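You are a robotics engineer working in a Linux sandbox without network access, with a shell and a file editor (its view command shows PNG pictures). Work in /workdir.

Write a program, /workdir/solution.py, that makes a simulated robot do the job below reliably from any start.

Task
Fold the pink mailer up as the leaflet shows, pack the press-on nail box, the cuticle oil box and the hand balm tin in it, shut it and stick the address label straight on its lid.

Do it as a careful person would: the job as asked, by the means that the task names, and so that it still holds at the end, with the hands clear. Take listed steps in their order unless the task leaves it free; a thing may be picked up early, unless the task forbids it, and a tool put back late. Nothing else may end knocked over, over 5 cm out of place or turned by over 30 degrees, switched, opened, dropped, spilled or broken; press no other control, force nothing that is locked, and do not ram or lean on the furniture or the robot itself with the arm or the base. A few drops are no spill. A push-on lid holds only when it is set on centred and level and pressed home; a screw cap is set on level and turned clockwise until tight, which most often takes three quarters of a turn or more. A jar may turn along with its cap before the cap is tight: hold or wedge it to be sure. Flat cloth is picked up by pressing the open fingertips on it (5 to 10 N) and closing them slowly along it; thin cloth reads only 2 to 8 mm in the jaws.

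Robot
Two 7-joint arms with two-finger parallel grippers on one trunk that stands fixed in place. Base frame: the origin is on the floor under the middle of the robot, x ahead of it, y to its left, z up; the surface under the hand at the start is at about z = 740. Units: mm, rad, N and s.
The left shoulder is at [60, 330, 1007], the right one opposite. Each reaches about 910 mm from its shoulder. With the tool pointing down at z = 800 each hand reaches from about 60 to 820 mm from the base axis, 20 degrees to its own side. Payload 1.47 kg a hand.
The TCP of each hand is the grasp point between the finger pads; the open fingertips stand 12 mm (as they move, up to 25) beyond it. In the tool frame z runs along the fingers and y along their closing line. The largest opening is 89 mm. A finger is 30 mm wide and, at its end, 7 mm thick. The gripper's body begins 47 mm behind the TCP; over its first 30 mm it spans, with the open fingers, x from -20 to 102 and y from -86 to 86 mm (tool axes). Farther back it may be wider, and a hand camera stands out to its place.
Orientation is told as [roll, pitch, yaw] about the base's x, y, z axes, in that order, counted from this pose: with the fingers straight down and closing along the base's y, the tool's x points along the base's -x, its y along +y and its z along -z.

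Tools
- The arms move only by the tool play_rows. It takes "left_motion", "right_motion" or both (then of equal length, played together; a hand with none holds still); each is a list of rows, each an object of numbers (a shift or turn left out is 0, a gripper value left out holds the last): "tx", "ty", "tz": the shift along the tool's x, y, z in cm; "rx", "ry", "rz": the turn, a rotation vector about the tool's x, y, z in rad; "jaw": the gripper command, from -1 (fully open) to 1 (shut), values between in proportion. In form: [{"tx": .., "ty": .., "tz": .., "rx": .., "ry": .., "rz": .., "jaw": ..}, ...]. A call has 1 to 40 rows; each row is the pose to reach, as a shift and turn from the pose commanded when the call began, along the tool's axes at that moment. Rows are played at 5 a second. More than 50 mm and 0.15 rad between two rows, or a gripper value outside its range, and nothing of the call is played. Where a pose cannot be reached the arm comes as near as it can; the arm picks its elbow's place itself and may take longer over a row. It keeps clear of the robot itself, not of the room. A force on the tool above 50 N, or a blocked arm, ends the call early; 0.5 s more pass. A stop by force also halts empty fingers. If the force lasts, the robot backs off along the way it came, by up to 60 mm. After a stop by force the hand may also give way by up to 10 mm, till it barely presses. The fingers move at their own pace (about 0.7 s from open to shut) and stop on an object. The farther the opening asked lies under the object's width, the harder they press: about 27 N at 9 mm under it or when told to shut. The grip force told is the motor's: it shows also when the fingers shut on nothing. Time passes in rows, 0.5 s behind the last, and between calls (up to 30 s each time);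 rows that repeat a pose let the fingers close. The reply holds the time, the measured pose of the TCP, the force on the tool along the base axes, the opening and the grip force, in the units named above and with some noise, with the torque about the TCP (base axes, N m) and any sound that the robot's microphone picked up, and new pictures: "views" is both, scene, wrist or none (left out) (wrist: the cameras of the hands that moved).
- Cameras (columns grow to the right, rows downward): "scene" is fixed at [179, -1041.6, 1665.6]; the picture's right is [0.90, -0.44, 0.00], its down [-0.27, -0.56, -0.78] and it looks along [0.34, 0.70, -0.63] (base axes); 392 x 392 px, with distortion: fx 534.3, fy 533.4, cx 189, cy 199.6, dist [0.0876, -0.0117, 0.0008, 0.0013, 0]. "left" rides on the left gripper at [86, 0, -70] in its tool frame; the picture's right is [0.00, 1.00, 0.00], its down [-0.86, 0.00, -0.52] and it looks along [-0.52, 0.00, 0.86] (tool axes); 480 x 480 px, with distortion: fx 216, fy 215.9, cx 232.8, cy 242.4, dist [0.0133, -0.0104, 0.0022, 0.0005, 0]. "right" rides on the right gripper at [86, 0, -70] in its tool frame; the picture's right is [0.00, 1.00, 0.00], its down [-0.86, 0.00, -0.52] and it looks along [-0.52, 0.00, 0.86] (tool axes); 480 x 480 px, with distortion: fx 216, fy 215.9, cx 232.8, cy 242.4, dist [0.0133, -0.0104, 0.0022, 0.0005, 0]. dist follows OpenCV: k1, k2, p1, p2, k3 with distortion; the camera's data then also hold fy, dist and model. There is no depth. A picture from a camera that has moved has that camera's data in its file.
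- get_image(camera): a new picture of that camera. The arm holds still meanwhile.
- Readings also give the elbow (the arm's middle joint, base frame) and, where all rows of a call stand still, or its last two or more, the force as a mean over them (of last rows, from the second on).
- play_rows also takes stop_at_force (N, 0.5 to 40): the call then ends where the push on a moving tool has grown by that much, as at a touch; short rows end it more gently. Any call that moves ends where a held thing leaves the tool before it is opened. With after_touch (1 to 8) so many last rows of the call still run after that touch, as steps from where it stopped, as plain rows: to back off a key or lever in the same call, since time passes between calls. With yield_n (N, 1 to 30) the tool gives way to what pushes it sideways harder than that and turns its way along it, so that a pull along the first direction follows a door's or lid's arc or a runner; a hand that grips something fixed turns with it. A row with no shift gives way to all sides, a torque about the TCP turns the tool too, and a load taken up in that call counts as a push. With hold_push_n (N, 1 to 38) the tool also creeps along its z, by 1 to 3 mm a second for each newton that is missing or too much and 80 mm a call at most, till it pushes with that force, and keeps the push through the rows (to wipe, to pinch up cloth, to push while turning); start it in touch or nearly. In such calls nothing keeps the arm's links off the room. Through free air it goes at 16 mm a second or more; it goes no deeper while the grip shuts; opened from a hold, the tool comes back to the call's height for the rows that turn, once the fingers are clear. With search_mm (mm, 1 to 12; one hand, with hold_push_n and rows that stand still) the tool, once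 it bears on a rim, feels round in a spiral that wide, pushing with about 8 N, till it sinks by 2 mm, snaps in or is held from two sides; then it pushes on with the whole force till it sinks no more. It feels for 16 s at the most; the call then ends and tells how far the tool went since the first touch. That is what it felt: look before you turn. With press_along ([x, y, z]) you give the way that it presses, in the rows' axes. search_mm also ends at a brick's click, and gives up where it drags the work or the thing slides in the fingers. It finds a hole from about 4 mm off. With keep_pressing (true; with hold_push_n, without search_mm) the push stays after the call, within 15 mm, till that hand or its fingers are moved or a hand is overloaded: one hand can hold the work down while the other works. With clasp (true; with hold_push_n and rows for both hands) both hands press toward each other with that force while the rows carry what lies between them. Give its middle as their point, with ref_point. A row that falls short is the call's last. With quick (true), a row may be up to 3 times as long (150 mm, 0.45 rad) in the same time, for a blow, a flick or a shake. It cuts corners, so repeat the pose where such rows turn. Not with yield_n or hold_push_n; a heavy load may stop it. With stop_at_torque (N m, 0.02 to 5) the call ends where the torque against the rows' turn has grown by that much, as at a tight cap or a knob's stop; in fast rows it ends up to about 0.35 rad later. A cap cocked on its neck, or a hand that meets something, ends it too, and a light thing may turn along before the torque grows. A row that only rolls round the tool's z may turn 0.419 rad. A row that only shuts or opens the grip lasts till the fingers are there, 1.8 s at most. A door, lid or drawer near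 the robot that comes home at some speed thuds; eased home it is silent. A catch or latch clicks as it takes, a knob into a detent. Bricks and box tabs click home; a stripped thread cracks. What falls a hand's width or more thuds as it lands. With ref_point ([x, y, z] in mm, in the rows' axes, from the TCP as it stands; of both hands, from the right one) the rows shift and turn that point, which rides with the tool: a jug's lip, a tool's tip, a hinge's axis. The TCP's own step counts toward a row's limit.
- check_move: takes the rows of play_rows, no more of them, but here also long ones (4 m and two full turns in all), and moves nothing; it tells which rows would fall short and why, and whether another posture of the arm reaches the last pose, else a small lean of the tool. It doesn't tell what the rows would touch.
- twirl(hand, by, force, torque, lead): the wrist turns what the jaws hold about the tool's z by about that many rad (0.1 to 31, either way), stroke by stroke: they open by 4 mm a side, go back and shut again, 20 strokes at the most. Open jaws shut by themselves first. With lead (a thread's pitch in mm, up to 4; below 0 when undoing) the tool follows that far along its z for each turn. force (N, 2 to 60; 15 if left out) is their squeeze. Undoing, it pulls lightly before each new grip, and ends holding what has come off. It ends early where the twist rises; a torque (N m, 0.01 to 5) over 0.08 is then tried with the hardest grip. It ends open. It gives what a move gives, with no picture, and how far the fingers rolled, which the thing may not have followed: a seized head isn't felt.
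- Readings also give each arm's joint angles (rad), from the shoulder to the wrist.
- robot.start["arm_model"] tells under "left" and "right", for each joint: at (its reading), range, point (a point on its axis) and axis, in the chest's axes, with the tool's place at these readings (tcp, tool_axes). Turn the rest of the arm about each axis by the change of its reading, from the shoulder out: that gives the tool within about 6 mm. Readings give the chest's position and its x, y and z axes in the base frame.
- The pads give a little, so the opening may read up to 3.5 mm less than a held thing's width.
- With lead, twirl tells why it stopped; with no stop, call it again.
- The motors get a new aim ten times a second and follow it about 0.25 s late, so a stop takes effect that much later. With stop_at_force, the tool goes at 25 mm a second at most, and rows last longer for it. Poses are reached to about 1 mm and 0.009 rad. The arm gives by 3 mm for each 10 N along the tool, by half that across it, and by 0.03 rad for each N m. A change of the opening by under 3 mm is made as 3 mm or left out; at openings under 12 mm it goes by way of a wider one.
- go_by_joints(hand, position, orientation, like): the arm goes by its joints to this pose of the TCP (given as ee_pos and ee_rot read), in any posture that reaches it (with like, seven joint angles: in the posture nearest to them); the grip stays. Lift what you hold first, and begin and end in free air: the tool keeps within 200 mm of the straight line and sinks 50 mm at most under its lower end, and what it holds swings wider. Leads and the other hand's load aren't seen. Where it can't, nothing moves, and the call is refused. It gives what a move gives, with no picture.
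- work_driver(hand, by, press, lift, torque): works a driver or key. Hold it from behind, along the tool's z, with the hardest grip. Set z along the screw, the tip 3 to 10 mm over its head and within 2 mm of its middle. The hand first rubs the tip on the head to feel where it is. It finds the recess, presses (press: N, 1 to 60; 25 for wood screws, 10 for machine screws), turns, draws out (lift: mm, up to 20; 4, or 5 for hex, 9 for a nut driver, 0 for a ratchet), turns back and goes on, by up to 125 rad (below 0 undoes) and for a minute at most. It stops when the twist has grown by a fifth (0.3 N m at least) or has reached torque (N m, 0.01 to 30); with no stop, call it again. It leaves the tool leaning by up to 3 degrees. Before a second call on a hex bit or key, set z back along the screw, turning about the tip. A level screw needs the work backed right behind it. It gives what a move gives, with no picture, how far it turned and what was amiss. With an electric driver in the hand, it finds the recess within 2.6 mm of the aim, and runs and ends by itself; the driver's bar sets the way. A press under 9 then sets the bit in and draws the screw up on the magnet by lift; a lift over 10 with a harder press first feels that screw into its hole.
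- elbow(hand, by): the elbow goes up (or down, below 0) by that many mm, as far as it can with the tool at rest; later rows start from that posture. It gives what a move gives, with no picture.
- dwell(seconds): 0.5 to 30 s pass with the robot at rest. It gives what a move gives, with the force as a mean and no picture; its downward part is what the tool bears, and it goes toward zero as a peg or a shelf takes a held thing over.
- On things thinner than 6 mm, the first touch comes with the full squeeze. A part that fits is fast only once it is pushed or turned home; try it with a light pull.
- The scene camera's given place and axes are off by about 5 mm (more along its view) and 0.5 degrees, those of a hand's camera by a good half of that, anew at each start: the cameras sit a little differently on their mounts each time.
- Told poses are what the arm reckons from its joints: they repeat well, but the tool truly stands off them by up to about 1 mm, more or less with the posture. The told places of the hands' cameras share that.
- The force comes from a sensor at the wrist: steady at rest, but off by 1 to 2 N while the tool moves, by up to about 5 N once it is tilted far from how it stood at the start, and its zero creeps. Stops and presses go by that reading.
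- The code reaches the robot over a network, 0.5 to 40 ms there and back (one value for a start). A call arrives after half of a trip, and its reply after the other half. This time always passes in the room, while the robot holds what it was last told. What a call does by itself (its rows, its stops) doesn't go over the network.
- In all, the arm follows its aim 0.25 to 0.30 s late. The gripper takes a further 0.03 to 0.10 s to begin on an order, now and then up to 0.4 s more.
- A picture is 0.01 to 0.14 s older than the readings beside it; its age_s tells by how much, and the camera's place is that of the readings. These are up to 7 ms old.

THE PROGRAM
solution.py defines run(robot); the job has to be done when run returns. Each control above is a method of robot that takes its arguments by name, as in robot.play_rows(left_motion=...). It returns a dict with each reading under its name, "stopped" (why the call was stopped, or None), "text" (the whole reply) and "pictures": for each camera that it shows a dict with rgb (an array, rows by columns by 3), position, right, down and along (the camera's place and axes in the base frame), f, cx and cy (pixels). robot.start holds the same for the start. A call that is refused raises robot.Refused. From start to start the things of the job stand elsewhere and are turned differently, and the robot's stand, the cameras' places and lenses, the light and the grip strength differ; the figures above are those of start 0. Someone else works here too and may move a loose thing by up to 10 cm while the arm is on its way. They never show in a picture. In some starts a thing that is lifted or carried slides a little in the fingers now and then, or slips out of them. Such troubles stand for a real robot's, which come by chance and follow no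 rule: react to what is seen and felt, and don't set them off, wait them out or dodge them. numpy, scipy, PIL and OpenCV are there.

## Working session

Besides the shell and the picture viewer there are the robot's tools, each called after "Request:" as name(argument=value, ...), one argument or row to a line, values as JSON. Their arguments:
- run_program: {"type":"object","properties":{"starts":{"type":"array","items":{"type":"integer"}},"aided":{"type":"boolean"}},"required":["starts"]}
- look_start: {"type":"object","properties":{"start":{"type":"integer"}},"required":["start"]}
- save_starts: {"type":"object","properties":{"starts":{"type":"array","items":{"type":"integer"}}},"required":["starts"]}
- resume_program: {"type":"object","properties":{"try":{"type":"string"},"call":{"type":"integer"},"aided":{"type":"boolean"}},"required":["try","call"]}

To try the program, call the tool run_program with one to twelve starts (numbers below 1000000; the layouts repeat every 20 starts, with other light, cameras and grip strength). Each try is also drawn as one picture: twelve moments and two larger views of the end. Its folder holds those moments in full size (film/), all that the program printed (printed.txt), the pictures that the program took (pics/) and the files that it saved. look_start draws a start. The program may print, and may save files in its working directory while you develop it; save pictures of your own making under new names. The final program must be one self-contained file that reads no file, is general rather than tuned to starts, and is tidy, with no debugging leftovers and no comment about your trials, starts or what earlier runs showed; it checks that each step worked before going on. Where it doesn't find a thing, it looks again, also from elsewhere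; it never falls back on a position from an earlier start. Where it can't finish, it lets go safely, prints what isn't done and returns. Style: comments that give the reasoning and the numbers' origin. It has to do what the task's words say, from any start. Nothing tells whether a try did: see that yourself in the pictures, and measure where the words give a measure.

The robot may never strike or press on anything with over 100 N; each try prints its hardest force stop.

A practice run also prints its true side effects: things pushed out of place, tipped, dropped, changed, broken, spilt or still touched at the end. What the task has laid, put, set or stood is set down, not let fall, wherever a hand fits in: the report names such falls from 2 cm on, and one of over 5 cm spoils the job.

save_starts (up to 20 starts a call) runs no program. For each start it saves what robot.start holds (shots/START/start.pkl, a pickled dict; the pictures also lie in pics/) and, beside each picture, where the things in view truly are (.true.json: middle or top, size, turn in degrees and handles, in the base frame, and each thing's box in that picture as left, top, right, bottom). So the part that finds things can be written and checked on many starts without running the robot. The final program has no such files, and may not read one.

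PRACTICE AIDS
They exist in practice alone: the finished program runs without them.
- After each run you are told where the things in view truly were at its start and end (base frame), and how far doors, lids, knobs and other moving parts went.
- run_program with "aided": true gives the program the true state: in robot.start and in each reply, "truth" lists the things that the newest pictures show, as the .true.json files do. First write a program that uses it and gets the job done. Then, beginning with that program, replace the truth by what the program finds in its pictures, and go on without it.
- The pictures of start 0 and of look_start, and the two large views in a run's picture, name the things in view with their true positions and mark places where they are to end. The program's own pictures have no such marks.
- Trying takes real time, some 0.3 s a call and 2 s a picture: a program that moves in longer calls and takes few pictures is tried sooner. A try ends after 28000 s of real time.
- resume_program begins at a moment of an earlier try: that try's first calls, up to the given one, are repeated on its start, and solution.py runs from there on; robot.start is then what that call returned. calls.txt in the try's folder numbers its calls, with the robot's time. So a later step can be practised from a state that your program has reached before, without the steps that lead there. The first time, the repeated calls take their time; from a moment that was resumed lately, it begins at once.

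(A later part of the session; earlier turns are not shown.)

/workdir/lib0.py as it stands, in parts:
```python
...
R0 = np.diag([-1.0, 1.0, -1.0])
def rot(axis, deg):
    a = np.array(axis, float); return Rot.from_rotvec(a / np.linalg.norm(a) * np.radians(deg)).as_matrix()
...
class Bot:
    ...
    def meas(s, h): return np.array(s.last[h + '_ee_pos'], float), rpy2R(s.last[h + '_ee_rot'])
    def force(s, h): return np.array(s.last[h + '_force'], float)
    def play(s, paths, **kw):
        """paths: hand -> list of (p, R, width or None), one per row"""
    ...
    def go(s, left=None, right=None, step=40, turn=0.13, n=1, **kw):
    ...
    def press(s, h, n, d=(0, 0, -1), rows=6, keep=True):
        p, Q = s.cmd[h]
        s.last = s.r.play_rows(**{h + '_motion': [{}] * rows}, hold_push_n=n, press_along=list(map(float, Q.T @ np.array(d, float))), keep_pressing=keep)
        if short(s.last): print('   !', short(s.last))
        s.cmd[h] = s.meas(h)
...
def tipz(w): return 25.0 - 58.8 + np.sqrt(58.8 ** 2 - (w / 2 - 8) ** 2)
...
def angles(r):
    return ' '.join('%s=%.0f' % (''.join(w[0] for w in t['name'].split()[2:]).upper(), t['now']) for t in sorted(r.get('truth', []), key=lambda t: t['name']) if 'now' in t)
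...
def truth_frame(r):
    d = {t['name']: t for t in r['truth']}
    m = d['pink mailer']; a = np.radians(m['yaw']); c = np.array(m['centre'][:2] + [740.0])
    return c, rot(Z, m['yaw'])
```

Request:
run_program(
  starts=[0],
  aided=true,
)

```text
start 0: the program ran to its end; ended at 29 s after 22 calls; force stops 0; side effects: nail mailer is still touched; picture: runs/006_start0/film.png
truly, at the start (base frame, mm): pink mailer middle [543.0, -113.0, 741.0], turned -74.0 degrees; press-on nail box middle [511.0, 213.0, 748.0], turned -100.0 degrees; pink mailer inside top [546.0, -112.0, 743.0], turned -74.0 degrees; cuticle oil box middle [623.0, 210.0, 750.0], turned 48.0 degrees; hand balm tin middle [696.0, 126.0, 749.0], turned -86.0 degrees; address label middle [532.0, -436.0, 815.0], turned -99.0 degrees; pink mailer right outer wall middle [579.0, -236.0, 741.0], turned to -0.0 degrees (shut 90.0, open 0.0); pink mailer right front ear middle [493.0, -254.0, 741.0], turned to -0.0 degrees (shut 90.0, open 0.0); pink mailer right wall top middle [588.0, -267.0, 741.0], turned to 0.0 degrees (shut 90.0, open 0.0); pink mailer right inner wall middle [597.0, -298.0, 741.0], turned to 0.0 degrees (shut 90.0, open 0.0); pink mailer right back ear middle [660.0, -205.0, 741.0], turned to 0.0 degrees (shut 90.0, open 0.0); pink mailer front wall middle [458.0, -138.0, 741.0], turned to 0.0 degrees (shut 90.0, open 0.0); label feeder middle [583.0, -443.0, 777.0], turned -99.0 degrees; pink mailer back wall middle [628.0, -88.0, 741.0], turned to -0.0 degrees (shut 90.0, open 0.0); pink mailer left inner wall middle [488.0, 72.0, 741.0], turned to 0.0 degrees (shut 90.0, open 0.0); pink mailer left wall top middle [497.0, 41.0, 741.0],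 turned to 0.0 degrees (shut 90.0, open 0.0)
truly, at the end (base frame, mm): pink mailer middle [544.0, -114.0, 741.0], turned -74.0 degrees; press-on nail box middle [511.0, 213.0, 748.0], turned -100.0 degrees; pink mailer inside top [548.0, -113.0, 743.0], turned -74.0 degrees; cuticle oil box middle [623.0, 210.0, 750.0], turned 48.0 degrees; hand balm tin middle [696.0, 126.0, 749.0], turned -86.0 degrees; address label middle [532.0, -436.0, 815.0], turned -99.0 degrees; pink mailer back wall middle [629.0, -89.0, 742.0], turned to 0.0 degrees (shut 90.0, open 0.0); pink mailer front wall middle [459.0, -139.0, 741.0], turned to 0.0 degrees (shut 90.0, open 0.0); pink mailer left outer wall middle [508.0, 9.0, 742.0], turned to 0.0 degrees (shut 90.0, open 0.0); pink mailer left back ear middle [593.0, 27.0, 742.0], turned to 0.0 degrees (shut 90.0, open 0.0); pink mailer right front ear middle [494.0, -255.0, 742.0], turned to 0.0 degrees (shut 90.0, open 0.0); pink mailer left wall top middle [498.0, 40.0, 742.0], turned to -0.0 degrees (shut 90.0, open 0.0); pink mailer left front ear middle [426.0, -22.0, 742.0], turned to 0.0 degrees (shut 90.0, open 0.0); pink mailer right outer wall middle [580.0, -237.0, 742.0], turned to 0.0 degrees (shut 90.0, open 0.0); pink mailer lid middle [712.0, -64.0, 742.0], turned to -0.0 degrees (shut 90.0, open 0.0); pink mailer right back ear middle [661.0, -206.0, 742.0], turned to 0.0 degrees (shut 90.0, open 0.0)
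truly, parts that move: pink mailer right outer wall turns from 90 (shut) to 0 (open) degrees: -0 at the start, -0 to -0 on the way, 0 at the end; pink mailer right front ear turns from 90 (shut) to 0 (open) degrees: -0 at the start, -0 to -0 on the way, 0 at the end; pink mailer right wall top turns from 90 (shut) to 0 (open) degrees: 0 at the start, 0 to 0 on the way, 0 at the end; pink mailer right inner wall turns from 90 (shut) to 0 (open) degrees: 0 at the start, 0 to 0 on the way, 0 at the end; pink mailer right back ear turns from 90 (shut) to 0 (open) degrees: 0 at the start, 0 to 0 on the way, 0 at the end; pink mailer front wall turns from 90 (shut) to 0 (open) degrees: 0 at the start, 0 to 0 on the way, 0 at the end; pink mailer back wall turns from 90 (shut) to 0 (open) degrees: -0 at the start, -0 to -0 on the way, 0 at the end; pink mailer left inner wall turns from 90 (shut) to 0 (open) degrees: 0 at the start, 0 to 0 on the way, -0 at the end
 left t=7.5 p [555.5 -82.7 821.4] err [ 0.2  0.6 -0.3] rerr [ 0.1 -0.1  0. ] F [ 0.  -0.6 -0.2] w 0.0 q [ 47.  33. -10. 103.  42.  30.  19.]
 right t=7.5 p [ 419.9 -300.   950.5] err [-0.1  0.   0.5] rerr [-0.1 -0.   0.1] F [ 0.2 -0.3  0.1] w 0.0 q [-118.   33.  129.  138.  -27.   66.  -78.]
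 left t=12.5 p [555.7 -84.  765.7] err [0. 0. 0.] rerr [0. 0. 0.] F [-4.6  3.4 14.5] w 0.0 q [ 43.  40.  -5. 102.  47.  24.  14.]
 right t=12.5 p [ 419.6 -300.   950.6] err [-0.4  0.   0.6] rerr [-0.1 -0.   0.1] F [ 0.2 -0.4  0.3] w 0.0 q [-118.   33.  129.  138.  -27.   66.  -78.]
 left t=14.2 p [555.8 -84.  765.7] err [0.1 0.  0. ] rerr [-0.1 -0.1 -0. ] F [-4.1  3.  14.6] w 0.0 q [ 43.  40.  -5. 102.  47.  24.  14.]
 right t=14.2 p [ 425.1 -183.1  824.4] err [-0.7 -0.1  0.4] rerr [-0.1  0.1 -0. ] F [ 0.2 -0.1  0.1] w 0.0 q [-96.   0. 118. 144.  -1.  37. -84.]
 left t=17.7 p [555.8 -84.1 765.7] err [ 0.1 -0.1  0. ] rerr [-0.1 -0.1 -0. ] F [-3.6  2.6 14. ] w 0.0 q [ 43.  40.  -5. 102.  47.  24.  14.]
 right t=17.7 p [ 425.3 -183.4  764.6] err [0. 0. 0.] rerr [0. 0. 0.] F [0.2 0.  0.1] w 0.0 q [-103.  -16.  129.  144.   27.   28. -104.]
 left t=20.9 p [555.8 -84.1 765.7] err [ 0.1 -0.1  0. ] rerr [-0.1 -0.1 -0. ] F [-3.6  2.6 14.2] w 0.0 q [ 43.  40.  -5. 102.  47.  24.  14.]
 right t=20.9 p [ 432.4 -181.5  765.2] err [0. 0. 0.] rerr [0. 0. 0.] F [ 0.4 -0.1  0. ] w 0.0 q [-105.  -18.  129.  142.   28.   29. -105.]
edge [  35.4 -125.2   25.2]
pre BW=0 FW=0 LBE=0 LFE=0 LOW=0 LWT=-0 L=-0 RBE=0 RFE=0 ROW=0 FR [0.2 0.3 0.2] FL [-3.4 -2.6 14.2] [([544.0, -114.0, 741.0], -74.0, 0)]
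arc 6 BW=0 FW=0 LBE=0 LFE=0 LOW=0 LWT=-0 L=-0 RBE=0 RFE=0 ROW=0 FR [ 0.2  0.  -0.1] FL [-3.1 -2.5 14.1] [([544.0, -114.0, 741.0], -74.0, 0)]
arc 15 BW=0 FW=0 LBE=0 LFE=0 LOW=0 LWT=-0 L=-0 RBE=0 RFE=0 ROW=0 FR [0.2 0.3 0. ] FL [-3.4 -2.7 14.4] [([544.0, -114.0, 741.0], -74.0, 0)]
arc 30 BW=0 FW=0 LBE=0 LFE=0 LOW=0 LWT=-0 L=-0 RBE=0 RFE=0 ROW=0 FR [0.2 0.1 0.1] FL [-3.3 -2.7 14.1] [([544.0, -114.0, 741.0], -74.0, 0)]
arc 45 BW=0 FW=0 LBE=0 LFE=0 LOW=0 LWT=-0 L=-0 RBE=0 RFE=0 ROW=0 FR [0.2 0.2 0. ] FL [-3.3 -2.4 14.1] [([544.0, -114.0, 741.0], -74.0, 0)]
released BW=0 FW=0 LBE=0 LFE=0 LOW=0 LWT=-0 L=-0 RBE=0 RFE=0 ROW=0 FR [ 0.7  0.1 -0.3] FL [-2.8 -3.  14. ] [([544.0, -114.0, 741.0], -74.0, 0)]
```

```bash
cd /workdir; cut -c1-200 runs/006_start0/printed.txt | head -14
```

```text
 left t=7.5 p [555.5 -82.7 821.4] err [ 0.2  0.6 -0.3] rerr [ 0.1 -0.1  0. ] F [ 0.  -0.6 -0.2] w 0.0 q [ 47.  33. -10. 103.  42.  30.  19.]
 right t=7.5 p [ 419.9 -300.   950.5] err [-0.1  0.   0.5] rerr [-0.1 -0.   0.1] F [ 0.2 -0.3  0.1] w 0.0 q [-118.   33.  129.  138.  -27.   66.  -78.]
 left t=12.5 p [555.7 -84.  765.7] err [0. 0. 0.] rerr [0. 0. 0.] F [-4.6  3.4 14.5] w 0.0 q [ 43.  40.  -5. 102.  47.  24.  14.]
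 right t=12.5 p [ 419.6 -300.   950.6] err [-0.4  0.   0.6] rerr [-0.1 -0.   0.1] F [ 0.2 -0.4  0.3] w 0.0 q [-118.   33.  129.  138.  -27.   66.  -78.]
 left t=14.2 p [555.8 -84.  765.7] err [0.1 0.  0. ] rerr [-0.1 -0.1 -0. ] F [-4.1  3.  14.6] w 0.0 q [ 43.  40.  -5. 102.  47.  24.  14.]
 right t=14.2 p [ 425.1 -183.1  824.4] err [-0.7 -0.1  0.4] rerr [-0.1  0.1 -0. ] F [ 0.2 -0.1  0.1] w 0.0 q [-96.   0. 118. 144.  -1.  37. -84.]
 left t=17.7 p [555.8 -84.1 765.7] err [ 0.1 -0.1  0. ] rerr [-0.1 -0.1 -0. ] F [-3.6  2.6 14. ] w 0.0 q [ 43.  40.  -5. 102.  47.  24.  14.]
 right t=17.7 p [ 425.3 -183.4  764.6] err [0. 0. 0.] rerr [0. 0. 0.] F [0.2 0.  0.1] w 0.0 q [-103.  -16.  129.  144.   27.   28. -104.]
 left t=20.9 p [555.8 -84.1 765.7] err [ 0.1 -0.1  0. ] rerr [-0.1 -0.1 -0. ] F [-3.6  2.6 14.2] w 0.0 q [ 43.  40.  -5. 102.  47.  24.  14.]
 right t=20.9 p [ 432.4 -181.5  765.2] err [0. 0. 0.] rerr [0. 0. 0.] F [ 0.4 -0.1  0. ] w 0.0 q [-105.  -18.  129.  142.   28.   29. -105.]
edge [  35.4 -125.2   25.2]
pre BW=0 FW=0 LBE=0 LFE=0 LOW=0 LWT=-0 L=-0 RBE=0 RFE=0 ROW=0 FR [0.2 0.3 0.2] FL [-3.4 -2.6 14.2] [([544.0, -114.0, 741.0], -74.0, 0)]
arc 6 BW=0 FW=0 LBE=0 LFE=0 LOW=0 LWT=-0 L=-0 RBE=0 RFE=0 ROW=0 FR [ 0.2  0.  -0.1] FL [-3.1 -2.5 14.1] [([544.0, -114.0, 741.0], -74.0, 0)]
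arc 15 BW=0 FW=0 LBE=0 LFE=0 LOW=0 LWT=-0 L=-0 RBE=0 RFE=0 ROW=0 FR [0.2 0.3 0. ] FL [-3.4 -2.7 14.4] [([544.0, -114.0, 741.0], -74.0, 0)]
```

```bash
cd /workdir; cat > m_exp.py <<'E'
def run(robot):
    b = Bot(robot)
    c, M = truth_frame(robot.start)
    W=lambda u,v,w: c+M@np.array([u,v,w],float)
    U,V=M[:,0],M[:,1]
    B=M@rot(Z,90)@R0   # tool down, camera to the front, closing along u
    def T(tip,Q,w=0): return (tip-Q[:,2]*(tipz(w)-0.5),Q,w)
    def look(tag,cam='scene'):
        r=robot.get_image(camera=cam); print(tag,' '.join(a for a in angles(r).split() if a.split('=')[1] not in('0','-0')),'FR',M.T@b.force('right'),'P',M.T@(b.meas('right')[0]-c), [ (t['centre'],t['yaw'],t['tilt']) for t in r['truth'] if t['name']=='pink mailer'])
    b.go(left=([450,250,950],rot(Z,90)@B,0),right=([420,-300,950],rot(Z,-90)@B,0))
    QL=rot(V,-25)@rot(Z,179)@B
    b.go(left=T(W(-15,20,60),QL))
    b.go(left=T(W(-15,20,5),QL)); b.press('left',20,rows=10)
    QR=rot(Z,-90)@B
    b.go(right=T(W(35,-132,60),QR))
    b.go(right=T(W(35,-132,8),QR))
    b.go(right=T(W(35,-132,-5),QR),step=1,stop_at_force=2)
    p,Q=b.cmd['right']
    b.go(right=(p+V*15,Q),step=1,stop_at_force=3)
    p,Q=b.cmd['right']; print('edge',M.T@(p-c))
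    for d in (1,2,3,4,5):
        p0=p+V*d
        b.go(right=(p0,Q),n=2); print(d,M.T@b.force('right'),M.T@(b.meas('right')[0]-c))
        if -b.force('right')@V>5: break
    L=58.6
    def at(a,inw=0):
        a=np.radians(a); return p0+V*(L-(L-inw)*np.cos(a))+Z*(L-inw)*np.sin(a)
    for a0,a1 in [(0,6),(6,15),(15,30),(30,45)]:
        b.play({'right':[(at(a,0),Q,0) for a in np.linspace(a0,a1,6)[1:]]}); look('arc %d'%a1)
    b.go(right=(at(45,-25),Q)); look('released')
    b.go(right=T(W(35,-130,60),QR)); b.go(right=T(W(35,-130,20),QR)); 
    for v in (-90,-65):
        b.go(right=T(W(35,v,30),QR),step=4); look('push %d'%v)
    b.go(right=T(W(35,-115,30),QR),step=8); look('released')
    robot.dwell(seconds=20); look('later')
    Q2=rot(U,20)@QR
    b.go(right=T(W(35,-115,30),Q2),step=8)
    for v,w in [(-65,38),(-45,38),(-30,30)]:
        b.go(right=T(W(35,v,w),Q2),step=4); look('push %d'%v)
        b.go(right=T(W(35,-65,38),Q2),step=8);b.go(right=T(W(35,-100,38),Q2),step=8); look('released')
    robot.dwell(seconds=30); look('later')
E
cat lib0.py m_exp.py > solution.py
```

```text
(no output)
```

Request:
run_program(
  starts=[0],
  aided=true,
)

```text
start 0: the program ran to its end; ended at 108 s after 51 calls; force stops 0; side effects: nail mailer is still touched; picture: runs/007_start0/film.png
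truly, at the start (base frame, mm): pink mailer middle [543.0, -113.0, 741.0], turned -74.0 degrees; press-on nail box middle [511.0, 213.0, 748.0], turned -100.0 degrees; pink mailer inside top [546.0, -112.0, 743.0], turned -74.0 degrees; cuticle oil box middle [623.0, 210.0, 750.0], turned 48.0 degrees; hand balm tin middle [696.0, 126.0, 749.0], turned -86.0 degrees; address label middle [532.0, -436.0, 815.0], turned -99.0 degrees; pink mailer right outer wall middle [579.0, -236.0, 741.0], turned to -0.0 degrees (shut 90.0, open 0.0); pink mailer right front ear middle [493.0, -254.0, 741.0], turned to -0.0 degrees (shut 90.0, open 0.0); pink mailer right wall top middle [588.0, -267.0, 741.0], turned to 0.0 degrees (shut 90.0, open 0.0); pink mailer right inner wall middle [597.0, -298.0, 741.0], turned to 0.0 degrees (shut 90.0, open 0.0); pink mailer right back ear middle [660.0, -205.0, 741.0], turned to 0.0 degrees (shut 90.0, open 0.0); pink mailer front wall middle [458.0, -138.0, 741.0], turned to 0.0 degrees (shut 90.0, open 0.0); label feeder middle [583.0, -443.0, 777.0], turned -99.0 degrees; pink mailer back wall middle [628.0, -88.0, 741.0], turned to -0.0 degrees (shut 90.0, open 0.0); pink mailer left inner wall middle [488.0, 72.0, 741.0], turned to 0.0 degrees (shut 90.0, open 0.0); pink mailer left wall top middle [497.0, 41.0, 741.0], turned to 0.0 degrees (shut 90.0, open 0.0)
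truly, at the end (base frame, mm): pink mailer middle [546.0, -115.0, 741.0], turned -74.0 degrees; press-on nail box middle [511.0, 213.0, 748.0], turned -100.0 degrees; pink mailer inside top [549.0, -114.0, 743.0], turned -74.0 degrees; cuticle oil box middle [623.0, 210.0, 750.0], turned 48.0 degrees; hand balm tin middle [696.0, 126.0, 749.0], turned -86.0 degrees; address label middle [532.0, -436.0, 815.0], turned -99.0 degrees; pink mailer front wall middle [461.0, -140.0, 741.0], turned to 0.0 degrees (shut 90.0, open 0.0); pink mailer back wall middle [631.0, -90.0, 741.0], turned to 0.0 degrees (shut 90.0, open 0.0); pink mailer left outer wall middle [510.0, 8.0, 742.0], turned to 0.0 degrees (shut 90.0, open 0.0); pink mailer right front ear middle [496.0, -256.0, 742.0], turned to 0.0 degrees (shut 90.0, open 0.0); pink mailer left back ear middle [595.0, 26.0, 742.0], turned to 0.0 degrees (shut 90.0, open 0.0); pink mailer left wall top middle [500.0, 39.0, 742.0], turned to -0.0 degrees (shut 90.0, open 0.0); pink mailer left front ear middle [428.0, -23.0, 741.0], turned to 0.0 degrees (shut 90.0, open 0.0); pink mailer right outer wall middle [582.0, -238.0, 741.0], turned to 0.0 degrees (shut 90.0, open 0.0); pink mailer lid middle [714.0, -66.0, 741.0], turned to -0.0 degrees (shut 90.0, open 0.0); pink mailer right back ear middle [663.0, -207.0, 742.0], turned to 0.0 degrees (shut 90.0, open 0.0)
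truly, parts that move: pink mailer right outer wall turns from 90 (shut) to 0 (open) degrees: -0 at the start, -0 to -0 on the way, 0 at the end; pink mailer right front ear turns from 90 (shut) to 0 (open) degrees: -0 at the start, -0 to -0 on the way, 0 at the end; pink mailer right wall top turns from 90 (shut) to 0 (open) degrees: 0 at the start, 0 to 0 on the way, -0 at the end; pink mailer right inner wall turns from 90 (shut) to 0 (open) degrees: 0 at the start, 0 to 0 on the way, 0 at the end; pink mailer right back ear turns from 90 (shut) to 0 (open) degrees: 0 at the start, 0 to 0 on the way, 0 at the end; pink mailer front wall turns from 90 (shut) to 0 (open) degrees: 0 at the start, 0 to 0 on the way, 0 at the end; pink mailer back wall turns from 90 (shut) to 0 (open) degrees: -0 at the start, -0 to -0 on the way, 0 at the end; pink mailer left inner wall turns from 90 (shut) to 0 (open) degrees: 0 at the start, 0 to 0 on the way, -0 at the end
edge [  34.7 -131.7   24.7]
1 [0.2 0.1 0. ] [  34.8 -130.2   24.7]
2 [0.2 0.1 0.1] [  34.9 -130.1   24.7]
3 [ 0.2 -0.1  0.2] [  34.8 -128.2   24.7]
4 [ 0.2 -0.5  2. ] [  34.4 -127.1   24.5]
5 [ 0.3 -0.1  0.2] [  34.9 -126.7   24.7]
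arc 6  FR [ 0.1  0.1 -0.2] P [  35.  -125.8   30.7] [([545.0, -115.0, 741.0], -74.0, 0)]
arc 15  FR [0.2 0.1 0. ] P [  35.1 -124.4   39.5] [([545.0, -115.0, 741.0], -74.0, 0)]
arc 30  FR [0.2 0.1 0. ] P [  35.1 -118.7   53.3] [([545.0, -115.0, 741.0], -74.0, 0)]
arc 45  FR [0.3 0.2 0. ] P [  34.3 -109.2   65.8] [([545.0, -115.0, 741.0], -74.0, 0)]
released  FR [0.1 0.2 0.2] P [  35.2 -126.8   83.8] [([545.0, -115.0, 741.0], -74.0, 0)]
push -90  FR [0.4 0.1 0. ] P [ 34.7 -89.2  53.4] [([545.0, -115.0, 741.0], -74.0, 0)]
push -65  FR [0.4 0.3 0. ] P [ 35.2 -64.5  53.4] [([545.0, -115.0, 741.0], -74.0, 0)]
released  FR [0.2 0.  0.1] P [  34.8 -114.5   53.7] [([545.0, -115.0, 741.0], -74.0, 0)]
later  FR [0.2 0.  0.1] P [  34.8 -114.5   53.7] [([545.0, -115.0, 741.0], -74.0, 0)]
push -65  FR [ 0.3 -0.2 -0.1] P [ 35.2 -72.7  59.6] [([545.0, -115.0, 741.0], -74.0, 0)]
released  FR [-0.2 -0.3 -0.4] P [  35.5 -107.9   60.4] [([545.0, -115.0, 741.0], -74.0, 0)]
push -45  FR [ 0.2 -0.6  0.1] P [ 34.8 -52.5  60. ] [([545.0, -115.0, 741.0], -74.0, 0)]
released  FR [ 0.3  0.1 -0.1] P [  35.  -107.4   59.6] [([545.0, -115.0, 741.0], -74.0, 0)]
push -30  FR [ 0.3  0.1 -0.4] P [ 35.3 -37.4  52.2] [([545.0, -115.0, 741.0], -74.0, 0)]
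released  FR [ 0.6  0.2 -0.1] P [  35.  -108.1   60.2] [([545.0, -115.0, 741.0], -74.0, 0)]
later  FR [ 0.6  0.2 -0.1] P [  35.  -108.1   60.2] [([546.0, -115.0, 741.0], -74.0, 0)]
```

```bash
cd /workdir; cut -c1-200 runs/007_start0/printed.txt | head -12
```

```text
edge [  34.7 -131.7   24.7]
1 [0.2 0.1 0. ] [  34.8 -130.2   24.7]
2 [0.2 0.1 0.1] [  34.9 -130.1   24.7]
3 [ 0.2 -0.1  0.2] [  34.8 -128.2   24.7]
4 [ 0.2 -0.5  2. ] [  34.4 -127.1   24.5]
5 [ 0.3 -0.1  0.2] [  34.9 -126.7   24.7]
arc 6  FR [ 0.1  0.1 -0.2] P [  35.  -125.8   30.7] [([545.0, -115.0, 741.0], -74.0, 0)]
arc 15  FR [0.2 0.1 0. ] P [  35.1 -124.4   39.5] [([545.0, -115.0, 741.0], -74.0, 0)]
arc 30  FR [0.2 0.1 0. ] P [  35.1 -118.7   53.3] [([545.0, -115.0, 741.0], -74.0, 0)]
arc 45  FR [0.3 0.2 0. ] P [  34.3 -109.2   65.8] [([545.0, -115.0, 741.0], -74.0, 0)]
released  FR [0.1 0.2 0.2] P [  35.2 -126.8   83.8] [([545.0, -115.0, 741.0], -74.0, 0)]
push -90  FR [0.4 0.1 0. ] P [ 34.7 -89.2  53.4] [([545.0, -115.0, 741.0], -74.0, 0)]
```

```bash
cd /workdir; python3 - <<'E'
s=open('/workdir/m_exp.py').read()
a=s.index("    b.go(right=(p+V*15,Q),step=1,stop_at_force=3)"); e=s.index("    L=58.6")
s=s[:a]+"""    p=p+Z*0.8+V*6
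    for d in range(10):
        p0=p+V*d
        b.go(right=(p0,Q),n=2); print(d,M.T@b.force('right'),M.T@(b.meas('right')[0]-c))
        if -b.force('right')@V>4: break
"""+s[e:]
s=s.replace("""    b.go(right=(at(45,-25),Q)); look('released')
""","""    b.go(right=(at(45,-25),Q)); look('released')
    if 'FW=0' in angles(robot.get_image(camera='scene')): return
""")
s=s.replace("""[ (t['centre'],t['yaw'],t['tilt']) for t in r['truth'] if t['name']=='pink mailer']""","""[ (M.T@(t['centre']-c),t['yaw'],t['tilt']) for t in r['truth'] if t['name']=='pink mailer']""")
open('/workdir/m_exp.py','w').write(s)
E
cat lib0.py m_exp.py > solution.py
```

```text
(no output)
```

Request:
run_program(
  starts=[0],
  aided=true,
)

```text
start 0: the program ran to its end; ended at 32 s after 28 calls; force stops 0; side effects: nail mailer is still touched; picture: runs/008_start0/film.png
truly, at the start (base frame, mm): pink mailer middle [543.0, -113.0, 741.0], turned -74.0 degrees; press-on nail box middle [511.0, 213.0, 748.0], turned -100.0 degrees; pink mailer inside top [546.0, -112.0, 743.0], turned -74.0 degrees; cuticle oil box middle [623.0, 210.0, 750.0], turned 48.0 degrees; hand balm tin middle [696.0, 126.0, 749.0], turned -86.0 degrees; address label middle [532.0, -436.0, 815.0], turned -99.0 degrees; pink mailer right outer wall middle [579.0, -236.0, 741.0], turned to -0.0 degrees (shut 90.0, open 0.0); pink mailer right front ear middle [493.0, -254.0, 741.0], turned to -0.0 degrees (shut 90.0, open 0.0); pink mailer right wall top middle [588.0, -267.0, 741.0], turned to 0.0 degrees (shut 90.0, open 0.0); pink mailer right inner wall middle [597.0, -298.0, 741.0], turned to 0.0 degrees (shut 90.0, open 0.0); pink mailer right back ear middle [660.0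, -205.0, 741.0], turned to 0.0 degrees (shut 90.0, open 0.0); pink mailer front wall middle [458.0, -138.0, 741.0], turned to 0.0 degrees (shut 90.0, open 0.0); label feeder middle [583.0, -443.0, 777.0], turned -99.0 degrees; pink mailer back wall middle [628.0, -88.0, 741.0], turned to -0.0 degrees (shut 90.0, open 0.0); pink mailer left inner wall middle [488.0, 72.0, 741.0], turned to 0.0 degrees (shut 90.0, open 0.0); pink mailer left wall top middle [497.0, 41.0, 741.0], turned to 0.0 degrees (shut 90.0, open 0.0)
truly, at the end (base frame, mm): pink mailer middle [545.0, -115.0, 741.0], turned -74.0 degrees; press-on nail box middle [511.0, 213.0, 748.0], turned -100.0 degrees; pink mailer inside top [548.0, -113.0, 743.0], turned -74.0 degrees; cuticle oil box middle [623.0, 210.0, 750.0], turned 48.0 degrees; hand balm tin middle [696.0, 126.0, 749.0], turned -86.0 degrees; address label middle [532.0, -436.0, 815.0], turned -99.0 degrees; pink mailer back wall middle [630.0, -90.0, 742.0], turned to 0.0 degrees (shut 90.0, open 0.0); pink mailer front wall middle [460.0, -139.0, 741.0], turned to 0.0 degrees (shut 90.0, open 0.0); pink mailer left outer wall middle [509.0, 8.0, 742.0], turned to 0.0 degrees (shut 90.0, open 0.0); pink mailer left back ear middle [594.0, 26.0, 742.0], turned to 0.0 degrees (shut 90.0, open 0.0); pink mailer right front ear middle [495.0, -255.0, 742.0], turned to 0.0 degrees (shut 90.0, open 0.0); pink mailer left wall top middle [499.0, 40.0, 742.0], turned to -0.0 degrees (shut 90.0, open 0.0); pink mailer left front ear middle [427.0, -23.0, 742.0], turned to 0.0 degrees (shut 90.0, open 0.0); pink mailer right outer wall middle [581.0, -237.0, 742.0], turned to 0.0 degrees (shut 90.0, open 0.0); pink mailer lid middle [713.0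, -65.0, 742.0], turned to -0.0 degrees (shut 90.0, open 0.0); pink mailer right back ear middle [662.0, -206.0, 742.0], turned to 0.0 degrees (shut 90.0, open 0.0)
truly, parts that move: pink mailer right outer wall turns from 90 (shut) to 0 (open) degrees: -0 at the start, -0 to -0 on the way, 0 at the end; pink mailer right front ear turns from 90 (shut) to 0 (open) degrees: -0 at the start, -0 to -0 on the way, 0 at the end; pink mailer right wall top turns from 90 (shut) to 0 (open) degrees: 0 at the start, 0 to 0 on the way, 0 at the end; pink mailer right inner wall turns from 90 (shut) to 0 (open) degrees: 0 at the start, 0 to 0 on the way, 0 at the end; pink mailer right back ear turns from 90 (shut) to 0 (open) degrees: 0 at the start, 0 to 0 on the way, 0 at the end; pink mailer front wall turns from 90 (shut) to 0 (open) degrees: 0 at the start, 0 to 0 on the way, 0 at the end; pink mailer back wall turns from 90 (shut) to 0 (open) degrees: -0 at the start, -0 to -0 on the way, 0 at the end; pink mailer left inner wall turns from 90 (shut) to 0 (open) degrees: 0 at the start, 0 to 0 on the way, -0 at the end
0 [0.2 0.2 0. ] [  35.2 -126.4   24.7]
1 [0.2 0.1 0. ] [  34.8 -125.6   25.5]
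2 [0.2 0.  0. ] [  34.6 -124.2   25.7]
3 [0.1 0.1 0. ] [  35.  -123.9   24.9]
4 [-0.  -0.5  0.3] [  34.7 -122.9   24.8]
5 [ 0.5 -2.3  4.6] [  34.5 -121.4   26.6]
6 [-0.1 -2.8  5.4] [  34.7 -120.5   27. ]
7 [-0.1 -1.8  3.7] [  34.9 -118.5   27.1]
8 [ 0.8 -2.8  4.5] [  34.9 -118.5   27. ]
9 [ 0.5 -2.4  4.5] [  35.  -117.    27.3]
arc 6  FR [0.2 0.4 0.1] P [  35.4 -116.9   31.2] [(array([1.5, 1.6, 1. ]), -74.0, 0)]
arc 15  FR [ 0.4  0.2 -0.1] P [  34.7 -115.3   40.5] [(array([2.5, 1.4, 1. ]), -74.0, 0)]
arc 30  FR [0.2 0.1 0. ] P [  34.9 -109.6   54.4] [(array([2.5, 1.4, 1. ]), -74.0, 0)]
arc 45  FR [ 0.3  0.2 -0.1] P [ 35.2 -99.8  67.1] [(array([2.5, 1.4, 1. ]), -74.0, 0)]
released  FR [ 0.3  0.1 -0.1] P [  34.7 -118.2   83.9] [(array([2.5, 1.4, 1. ]), -74.0, 0)]
```

```bash
cd /workdir; cat > m_exp.py <<'E'
def run(robot):
    b = Bot(robot)
    c, M = truth_frame(robot.start)
    W=lambda u,v,w: c+M@np.array([u,v,w],float)
    U,V=M[:,0],M[:,1]
    B=M@rot(Z,90)@R0   # tool down, camera to the front, closing along u
    def T(tip,Q,w=0,off=(0,0)): return (tip-Q@np.array([off[0],off[1],tipz(w)]),Q,w)
    def look(tag,cam='scene'):
        r=robot.get_image(camera=cam); print(tag,' '.join(a for a in angles(r).split() if a.split('=')[1] not in('0','-0')),'FR',M.T@b.force('right'),'P',M.T@(b.meas('right')[0]-c), [ M.T@(t['centre']-c) for t in r['truth'] if t['name']=='pink mailer'][0])
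        return r
    b.go(left=([450,250,950],rot(Z,90)@B,0),right=([420,-300,950],B,0))
    QL=rot(V,-25)@rot(Z,179)@B
    b.go(left=T(W(-15,35,60),QL))
    b.go(left=T(W(-15,35,5),QL)); b.press('left',20,rows=10)
    L=58.6
    for mode in 'ab':
        if mode=='a': QR,w,off=B,0,(-15,0)
        else: QR,w,off=rot(U,6)@rot(Z,-90)@B,70,(0,35)
        print('mode',mode,'off',M.T@QR@np.array([off[0],off[1],0]))
        b.go(right=T(W(40,-122,80),QR,w,off))
        b.go(right=T(W(40,-122,8),QR,w,off))
        b.go(right=T(W(40,-122,-5),QR,w,off),step=1,stop_at_force=2)
        p,Q=b.cmd['right']; print('z',p[2]-740-tipz(w))
        p=p+Z*0.6+V*4
        for d in range(10):
            p0=p+V*d
            b.go(right=(p0,Q),n=2); print(d,M.T@b.force('right'),M.T@(b.meas('right')[0]-c))
            if -b.force('right')@V>4: break
        def at(a,inw=0):
            a=np.radians(a); return p0+V*(L-(L-inw)*np.cos(a))+Z*(L-inw)*np.sin(a)
        for a0,a1 in [(0,6),(6,15),(15,30),(30,45)]:
            b.play({'right':[(at(a,0),Q,w) for a in np.linspace(a0,a1,6)[1:]]}); look('arc %d'%a1)
        b.go(right=(at(45,0)-V*25,Q)); r=look('released')
        b.go(right=(at(45,0)-V*25+Z*50,Q))
        if 'FW=0' not in angles(r): break
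E
cat lib0.py m_exp.py > solution.py
```

```text
(no output)
```

Request:
run_program(
  starts=[0],
  aided=true,
)

```text
start 0: the program ran to its end; ended at 31 s after 25 calls; force stops 0; side effects: nail mailer is still touched; picture: runs/009_start0/film.png
truly, at the start (base frame, mm): pink mailer middle [543.0, -113.0, 741.0], turned -74.0 degrees; press-on nail box middle [511.0, 213.0, 748.0], turned -100.0 degrees; pink mailer inside top [546.0, -112.0, 743.0], turned -74.0 degrees; cuticle oil box middle [623.0, 210.0, 750.0], turned 48.0 degrees; hand balm tin middle [696.0, 126.0, 749.0], turned -86.0 degrees; address label middle [532.0, -436.0, 815.0], turned -99.0 degrees; pink mailer right outer wall middle [579.0, -236.0, 741.0], turned to -0.0 degrees (shut 90.0, open 0.0); pink mailer right front ear middle [493.0, -254.0, 741.0], turned to -0.0 degrees (shut 90.0, open 0.0); pink mailer right wall top middle [588.0, -267.0, 741.0], turned to 0.0 degrees (shut 90.0, open 0.0); pink mailer right inner wall middle [597.0, -298.0, 741.0], turned to 0.0 degrees (shut 90.0, open 0.0); pink mailer right back ear middle [660.0, -205.0, 741.0], turned to 0.0 degrees (shut 90.0, open 0.0); pink mailer front wall middle [458.0, -138.0, 741.0], turned to 0.0 degrees (shut 90.0, open 0.0); label feeder middle [583.0, -443.0, 777.0], turned -99.0 degrees; pink mailer back wall middle [628.0, -88.0, 741.0], turned to -0.0 degrees (shut 90.0, open 0.0); pink mailer left inner wall middle [488.0, 72.0, 741.0], turned to 0.0 degrees (shut 90.0, open 0.0); pink mailer left wall top middle [497.0, 41.0, 741.0], turned to 0.0 degrees (shut 90.0, open 0.0)
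truly, at the end (base frame, mm): pink mailer middle [547.0, -115.0, 741.0], turned -73.0 degrees; press-on nail box middle [511.0, 213.0, 748.0], turned -100.0 degrees; pink mailer inside top [551.0, -113.0, 743.0], turned -73.0 degrees; cuticle oil box middle [623.0, 210.0, 750.0], turned 48.0 degrees; hand balm tin middle [696.0, 126.0, 749.0], turned -86.0 degrees; address label middle [532.0, -436.0, 815.0], turned -99.0 degrees; pink mailer back wall middle [632.0, -89.0, 742.0], turned to 0.0 degrees (shut 90.0, open 0.0); pink mailer left outer wall middle [510.0, 8.0, 742.0], turned to 0.0 degrees (shut 90.0, open 0.0); pink mailer left back ear middle [596.0, 26.0, 742.0], turned to 0.0 degrees (shut 90.0, open 0.0); pink mailer front wall middle [462.0, -140.0, 742.0], turned to 0.8 degrees (shut 90.0, open 0.0); pink mailer left wall top middle [501.0, 39.0, 742.0], turned to -0.0 degrees (shut 90.0, open 0.0); pink mailer lid middle [715.0, -64.0, 742.0], turned to -0.0 degrees (shut 90.0, open 0.0); pink mailer right front ear middle [498.0, -256.0, 742.0], turned to 0.0 degrees (shut 90.0, open 0.0); pink mailer right back ear middle [665.0, -206.0, 742.0], turned to 0.0 degrees (shut 90.0, open 0.0); pink mailer left front ear middle [428.0, -24.0, 742.0], turned to 0.0 degrees (shut 90.0, open 0.0); pink mailer right outer wall middle [584.0, -237.0, 742.0], turned to 0.0 degrees (shut 90.0, open 0.0)
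truly, parts that move: pink mailer right outer wall turns from 90 (shut) to 0 (open) degrees: -0 at the start, -0 to -0 on the way, 0 at the end; pink mailer right front ear turns from 90 (shut) to 0 (open) degrees: -0 at the start, -0 to -0 on the way, 0 at the end; pink mailer right wall top turns from 90 (shut) to 0 (open) degrees: 0 at the start, 0 to 0 on the way, 0 at the end; pink mailer right inner wall turns from 90 (shut) to 0 (open) degrees: 0 at the start, 0 to 0 on the way, 0 at the end; pink mailer right back ear turns from 90 (shut) to 0 (open) degrees: 0 at the start, 0 to 0 on the way, 0 at the end; pink mailer front wall turns from 90 (shut) to 0 (open) degrees: 0 at the start, 0 to 4.5 on the way, 0.8 at the end; pink mailer back wall turns from 90 (shut) to 0 (open) degrees: -0 at the start, -0 to -0 on the way, 0 at the end; pink mailer left inner wall turns from 90 (shut) to 0 (open) degrees: 0 at the start, 0 to 0 on the way, 0 at the end
mode a off [ 0. 15.  0.]
z 0.046759746774604594
0 [ 0.2  0.  -0.1] [  40.2 -134.2   25.1]
1 [0.1 0.1 0.1] [  39.9 -133.2   25.4]
2 [ 0.2 -0.1  0.1] [  39.6 -131.8   25.3]
3 [ 0.6 -1.6  0.1] [  39.5 -131.4   25.3]
4 [ 0.7 -3.3  0.7] [  39.8 -130.6   25.3]
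5 [ 0.7 -3.5  0.7] [  40.2 -130.1   25.2]
6 [ 1.6 -5.2  1.8] [  40.4 -129.4   25.3]
arc 6 FW=4 FR [ 1.5 -3.4 -1.2] P [  40.3 -129.1   29.9] [3.  3.3 1. ]
arc 15 FW=1 FR [ 0.3  0.2 -0.2] P [  39.6 -125.    40. ] [3.  3.3 1. ]
arc 30 FW=1 FR [0.2 0.3 0.1] P [  39.9 -119.5   54.4] [3.  3.3 1. ]
arc 45 FW=1 FR [0.3 0.2 0.1] P [  39.9 -110.5   67.1] [3.  3.3 1. ]
released FW=1 FR [0.1 0.3 0.1] P [  39.8 -134.2   66.7] [3.  3.3 1. ]
```

```bash
cd /workdir; cat > m_exp.py <<'E'
def run(robot):
    b = Bot(robot)
    c, M = truth_frame(robot.start)
    W=lambda u,v,w: c+M@np.array([u,v,w],float)
    U,V=M[:,0],M[:,1]
    B=M@rot(Z,90)@R0   # tool down, camera to the front, closing along u
    def T(tip,Q,w=0,off=(0,0)): return (tip-Q@np.array([off[0],off[1],tipz(w)]),Q,w)
    def look(tag,cam='scene'):
        r=robot.get_image(camera=cam); print(tag,' '.join(a for a in angles(r).split() if a.split('=')[1] not in('0','-0')),'FR',M.T@b.force('right'),'P',M.T@(b.meas('right')[0]-c), [ M.T@(t['centre']-c) for t in r['truth'] if t['name']=='pink mailer'][0])
        return r
    b.go(left=([450,250,950],rot(Z,90)@B,0),right=([420,-300,950],B,0))
    QL=rot(V,-25)@rot(Z,179)@B
    b.go(left=T(W(10,40,60),QL))
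    b.go(left=T(W(10,40,5),QL)); b.press('left',30,rows=10)
    L=58.6
    for mode in 'ab':
        if mode=='a': QR,w,off=B,0,(-15,0)
        else: QR,w,off=rot(U,6)@rot(Z,-90)@B,70,(0,35)
        b.go(right=T(W(30,-122,80),QR,w,off))
        b.go(right=T(W(30,-122,8),QR,w,off))
        b.go(right=T(W(30,-122,-5),QR,w,off),step=1,stop_at_force=2)
        p,Q=b.cmd['right']
        b.go(right=(p+Z*0.6+V*5,Q),n=2)
        p0=b.cmd['right'][0]
        def at(a,inw=0):
            a=np.radians(a); return p0+V*(L-(L-inw)*np.cos(a))+Z*(L-inw)*np.sin(a)
        b.play({'right':[(p0,Q,None)]*5+[(at(a,0),Q,None) for a in np.linspace(0,30,11)[1:]]},hold_push_n=6,press_along=list(Q.T@V)); look('arc')
        p=b.meas('right')[0]; b.cmd['right']=b.meas('right')
        b.go(right=(p-V*25,Q)); r=look('released')
        fw=[t['now'] for t in r['truth'] if t['name']=='pink mailer front wall'][0]
        if fw>8: break
        b.go(right=(p-V*25+Z*50,Q))
    else: return
    QR,w,off=B,0,(-15,0)
    b.go(right=T(W(30,-130,60),QR,w,off)); b.go(right=T(W(30,-130,12),QR,w,off))
    for v,h in [(-105,14),(-85,25),(-70,30),(-60,35),(-45,40),(-30,35)]:
        b.go(right=T(W(30,v,h),QR,w,off),step=4); look('push %d'%v)
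        b.go(right=T(W(30,max(v-45,-125),h),QR,w,off),step=8); look('released')
    robot.dwell(seconds=30); look('later')
E
cat lib0.py m_exp.py > solution.py
```

```text
(no output)
```

Request:
run_program(
  starts=[0],
  aided=true,
)

```text
start 0: the program ran to its end; ended at 37 s after 22 calls; force stops 0; side effects: nail mailer is still touched; picture: runs/010_start0/film.png
truly, at the start (base frame, mm): pink mailer middle [543.0, -113.0, 741.0], turned -74.0 degrees; press-on nail box middle [511.0, 213.0, 748.0], turned -100.0 degrees; pink mailer inside top [546.0, -112.0, 743.0], turned -74.0 degrees; cuticle oil box middle [623.0, 210.0, 750.0], turned 48.0 degrees; hand balm tin middle [696.0, 126.0, 749.0], turned -86.0 degrees; address label middle [532.0, -436.0, 815.0], turned -99.0 degrees; pink mailer right outer wall middle [579.0, -236.0, 741.0], turned to -0.0 degrees (shut 90.0, open 0.0); pink mailer right front ear middle [493.0, -254.0, 741.0], turned to -0.0 degrees (shut 90.0, open 0.0); pink mailer right wall top middle [588.0, -267.0, 741.0], turned to 0.0 degrees (shut 90.0, open 0.0); pink mailer right inner wall middle [597.0, -298.0, 741.0], turned to 0.0 degrees (shut 90.0, open 0.0); pink mailer right back ear middle [660.0, -205.0, 741.0], turned to 0.0 degrees (shut 90.0, open 0.0); pink mailer front wall middle [458.0, -138.0, 741.0], turned to 0.0 degrees (shut 90.0, open 0.0); label feeder middle [583.0, -443.0, 777.0], turned -99.0 degrees; pink mailer back wall middle [628.0, -88.0, 741.0], turned to -0.0 degrees (shut 90.0, open 0.0); pink mailer left inner wall middle [488.0, 72.0, 741.0], turned to 0.0 degrees (shut 90.0, open 0.0); pink mailer left wall top middle [497.0, 41.0, 741.0], turned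 to 0.0 degrees (shut 90.0, open 0.0)
truly, at the end (base frame, mm): pink mailer middle [549.0, -117.0, 741.0], turned -73.0 degrees; press-on nail box middle [511.0, 213.0, 748.0], turned -100.0 degrees; pink mailer inside top [553.0, -116.0, 743.0], turned -73.0 degrees; cuticle oil box middle [623.0, 210.0, 750.0], turned 48.0 degrees; hand balm tin middle [696.0, 126.0, 749.0], turned -86.0 degrees; address label middle [532.0, -436.0, 815.0], turned -99.0 degrees; pink mailer back wall middle [634.0, -91.0, 742.0], turned to 0.0 degrees (shut 90.0, open 0.0); pink mailer front wall middle [465.0, -142.0, 741.0], turned to -0.0 degrees (shut 90.0, open 0.0); pink mailer left back ear middle [598.0, 24.0, 742.0], turned to 0.0 degrees (shut 90.0, open 0.0); pink mailer right back ear middle [667.0, -208.0, 742.0], turned to 0.0 degrees (shut 90.0, open 0.0); pink mailer left outer wall middle [513.0, 6.0, 742.0], turned to 0.0 degrees (shut 90.0, open 0.0); pink mailer right outer wall middle [586.0, -239.0, 742.0], turned to 0.0 degrees (shut 90.0, open 0.0); pink mailer lid middle [717.0, -67.0, 742.0], turned to -0.0 degrees (shut 90.0, open 0.0); pink mailer right front ear middle [500.0, -258.0, 742.0], turned to 0.0 degrees (shut 90.0, open 0.0); pink mailer left wall top middle [503.0, 38.0, 742.0], turned to -0.0 degrees (shut 90.0, open 0.0); pink mailer right wall top middle [595.0, -271.0, 742.0], turned to -0.0 degrees (shut 90.0, open 0.0)
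truly, parts that move: pink mailer right outer wall turns from 90 (shut) to 0 (open) degrees: -0 at the start, -0 to -0 on the way, 0 at the end; pink mailer right front ear turns from 90 (shut) to 0 (open) degrees: -0 at the start, -0 to -0 on the way, 0 at the end; pink mailer right wall top turns from 90 (shut) to 0 (open) degrees: 0 at the start, 0 to 0 on the way, -0 at the end; pink mailer right inner wall turns from 90 (shut) to 0 (open) degrees: 0 at the start, 0 to 0 on the way, 0 at the end; pink mailer right back ear turns from 90 (shut) to 0 (open) degrees: 0 at the start, 0 to 0 on the way, 0 at the end; pink mailer front wall turns from 90 (shut) to 0 (open) degrees: 0 at the start, 0 to 0.7 on the way, -0 at the end; pink mailer back wall turns from 90 (shut) to 0 (open) degrees: -0 at the start, -0 to -0 on the way, 0 at the end; pink mailer left inner wall turns from 90 (shut) to 0 (open) degrees: 0 at the start, 0 to 0 on the way, 0 at the end
arc FW=1 FR [0.2 0.1 0.1] P [  30.5 -103.2   54.3] [5.5 4.7 1. ]
released FW=1 FR [0.5 0.5 0.1] P [  30.5 -128.2   53.4] [5.5 4.7 1. ]
arc  FR [0.3 0.2 0.2] P [  30.  -123.3   44.7] [5.5 4.7 1. ]
released  FR [0.7 0.1 0. ] P [  29.9 -148.6   44.9] [5.5 4.7 1. ]
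```

```bash
cd /workdir; cat > m_exp.py <<'E'
def run(robot):
    b = Bot(robot)
    c, M = truth_frame(robot.start)
    W=lambda u,v,w: c+M@np.array([u,v,w],float)
    U,V=M[:,0],M[:,1]
    B=M@rot(Z,90)@R0   # tool down, camera to the front, closing along u
    def T(tip,Q,w=0,off=(0,0)): return (tip-Q@np.array([off[0],off[1],tipz(w)]),Q,w)
    def say(tag):
        r=b.last
        print(tag,[t['now'] for t in r.get('truth',[]) if t['name']=='pink mailer front wall'],'F',M.T@b.force('right'),'P',M.T@(b.meas('right')[0]-c)-[0,0,24.4], [ M.T@(t['centre']-c) for t in r.get('truth',[]) if t['name']=='pink mailer'])
    b.go(left=([450,250,950],rot(Z,90)@B,0),right=([420,-300,950],B,0))
    QL=rot(Z,179)@B
    b.go(left=T(W(25,40,60),QL,50))
    b.go(left=T(W(25,40,5),QL,50)); b.press('left',25,rows=10)
    L=58.6
    QR,w,off=B,0,(-15,0)
    b.go(right=T(W(30,-122,80),QR,w,off))
    b.go(right=T(W(30,-122,8),QR,w,off),views='scene')
    b.go(right=T(W(30,-122,-5),QR,w,off),step=1,stop_at_force=2); say('table')
    p,Q=b.cmd['right']
    p=p+Z*0.4+V*3
    for d in range(8):
        p=p+V
        b.go(right=(p,Q),n=1); say('in')
        if -b.force('right')@V>4: break
    robot.get_image(camera='right')
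    for d in range(14):
        f=-b.force('right')@V
        p=p+Z*1.5+V*np.clip((5-f)*0.3+d*0.03,-0.5,1.2)
        b.go(right=(p,Q),n=1); say('up')
    robot.get_image(camera='right')
E
cat lib0.py m_exp.py > solution.py
```

```text
(no output)
```

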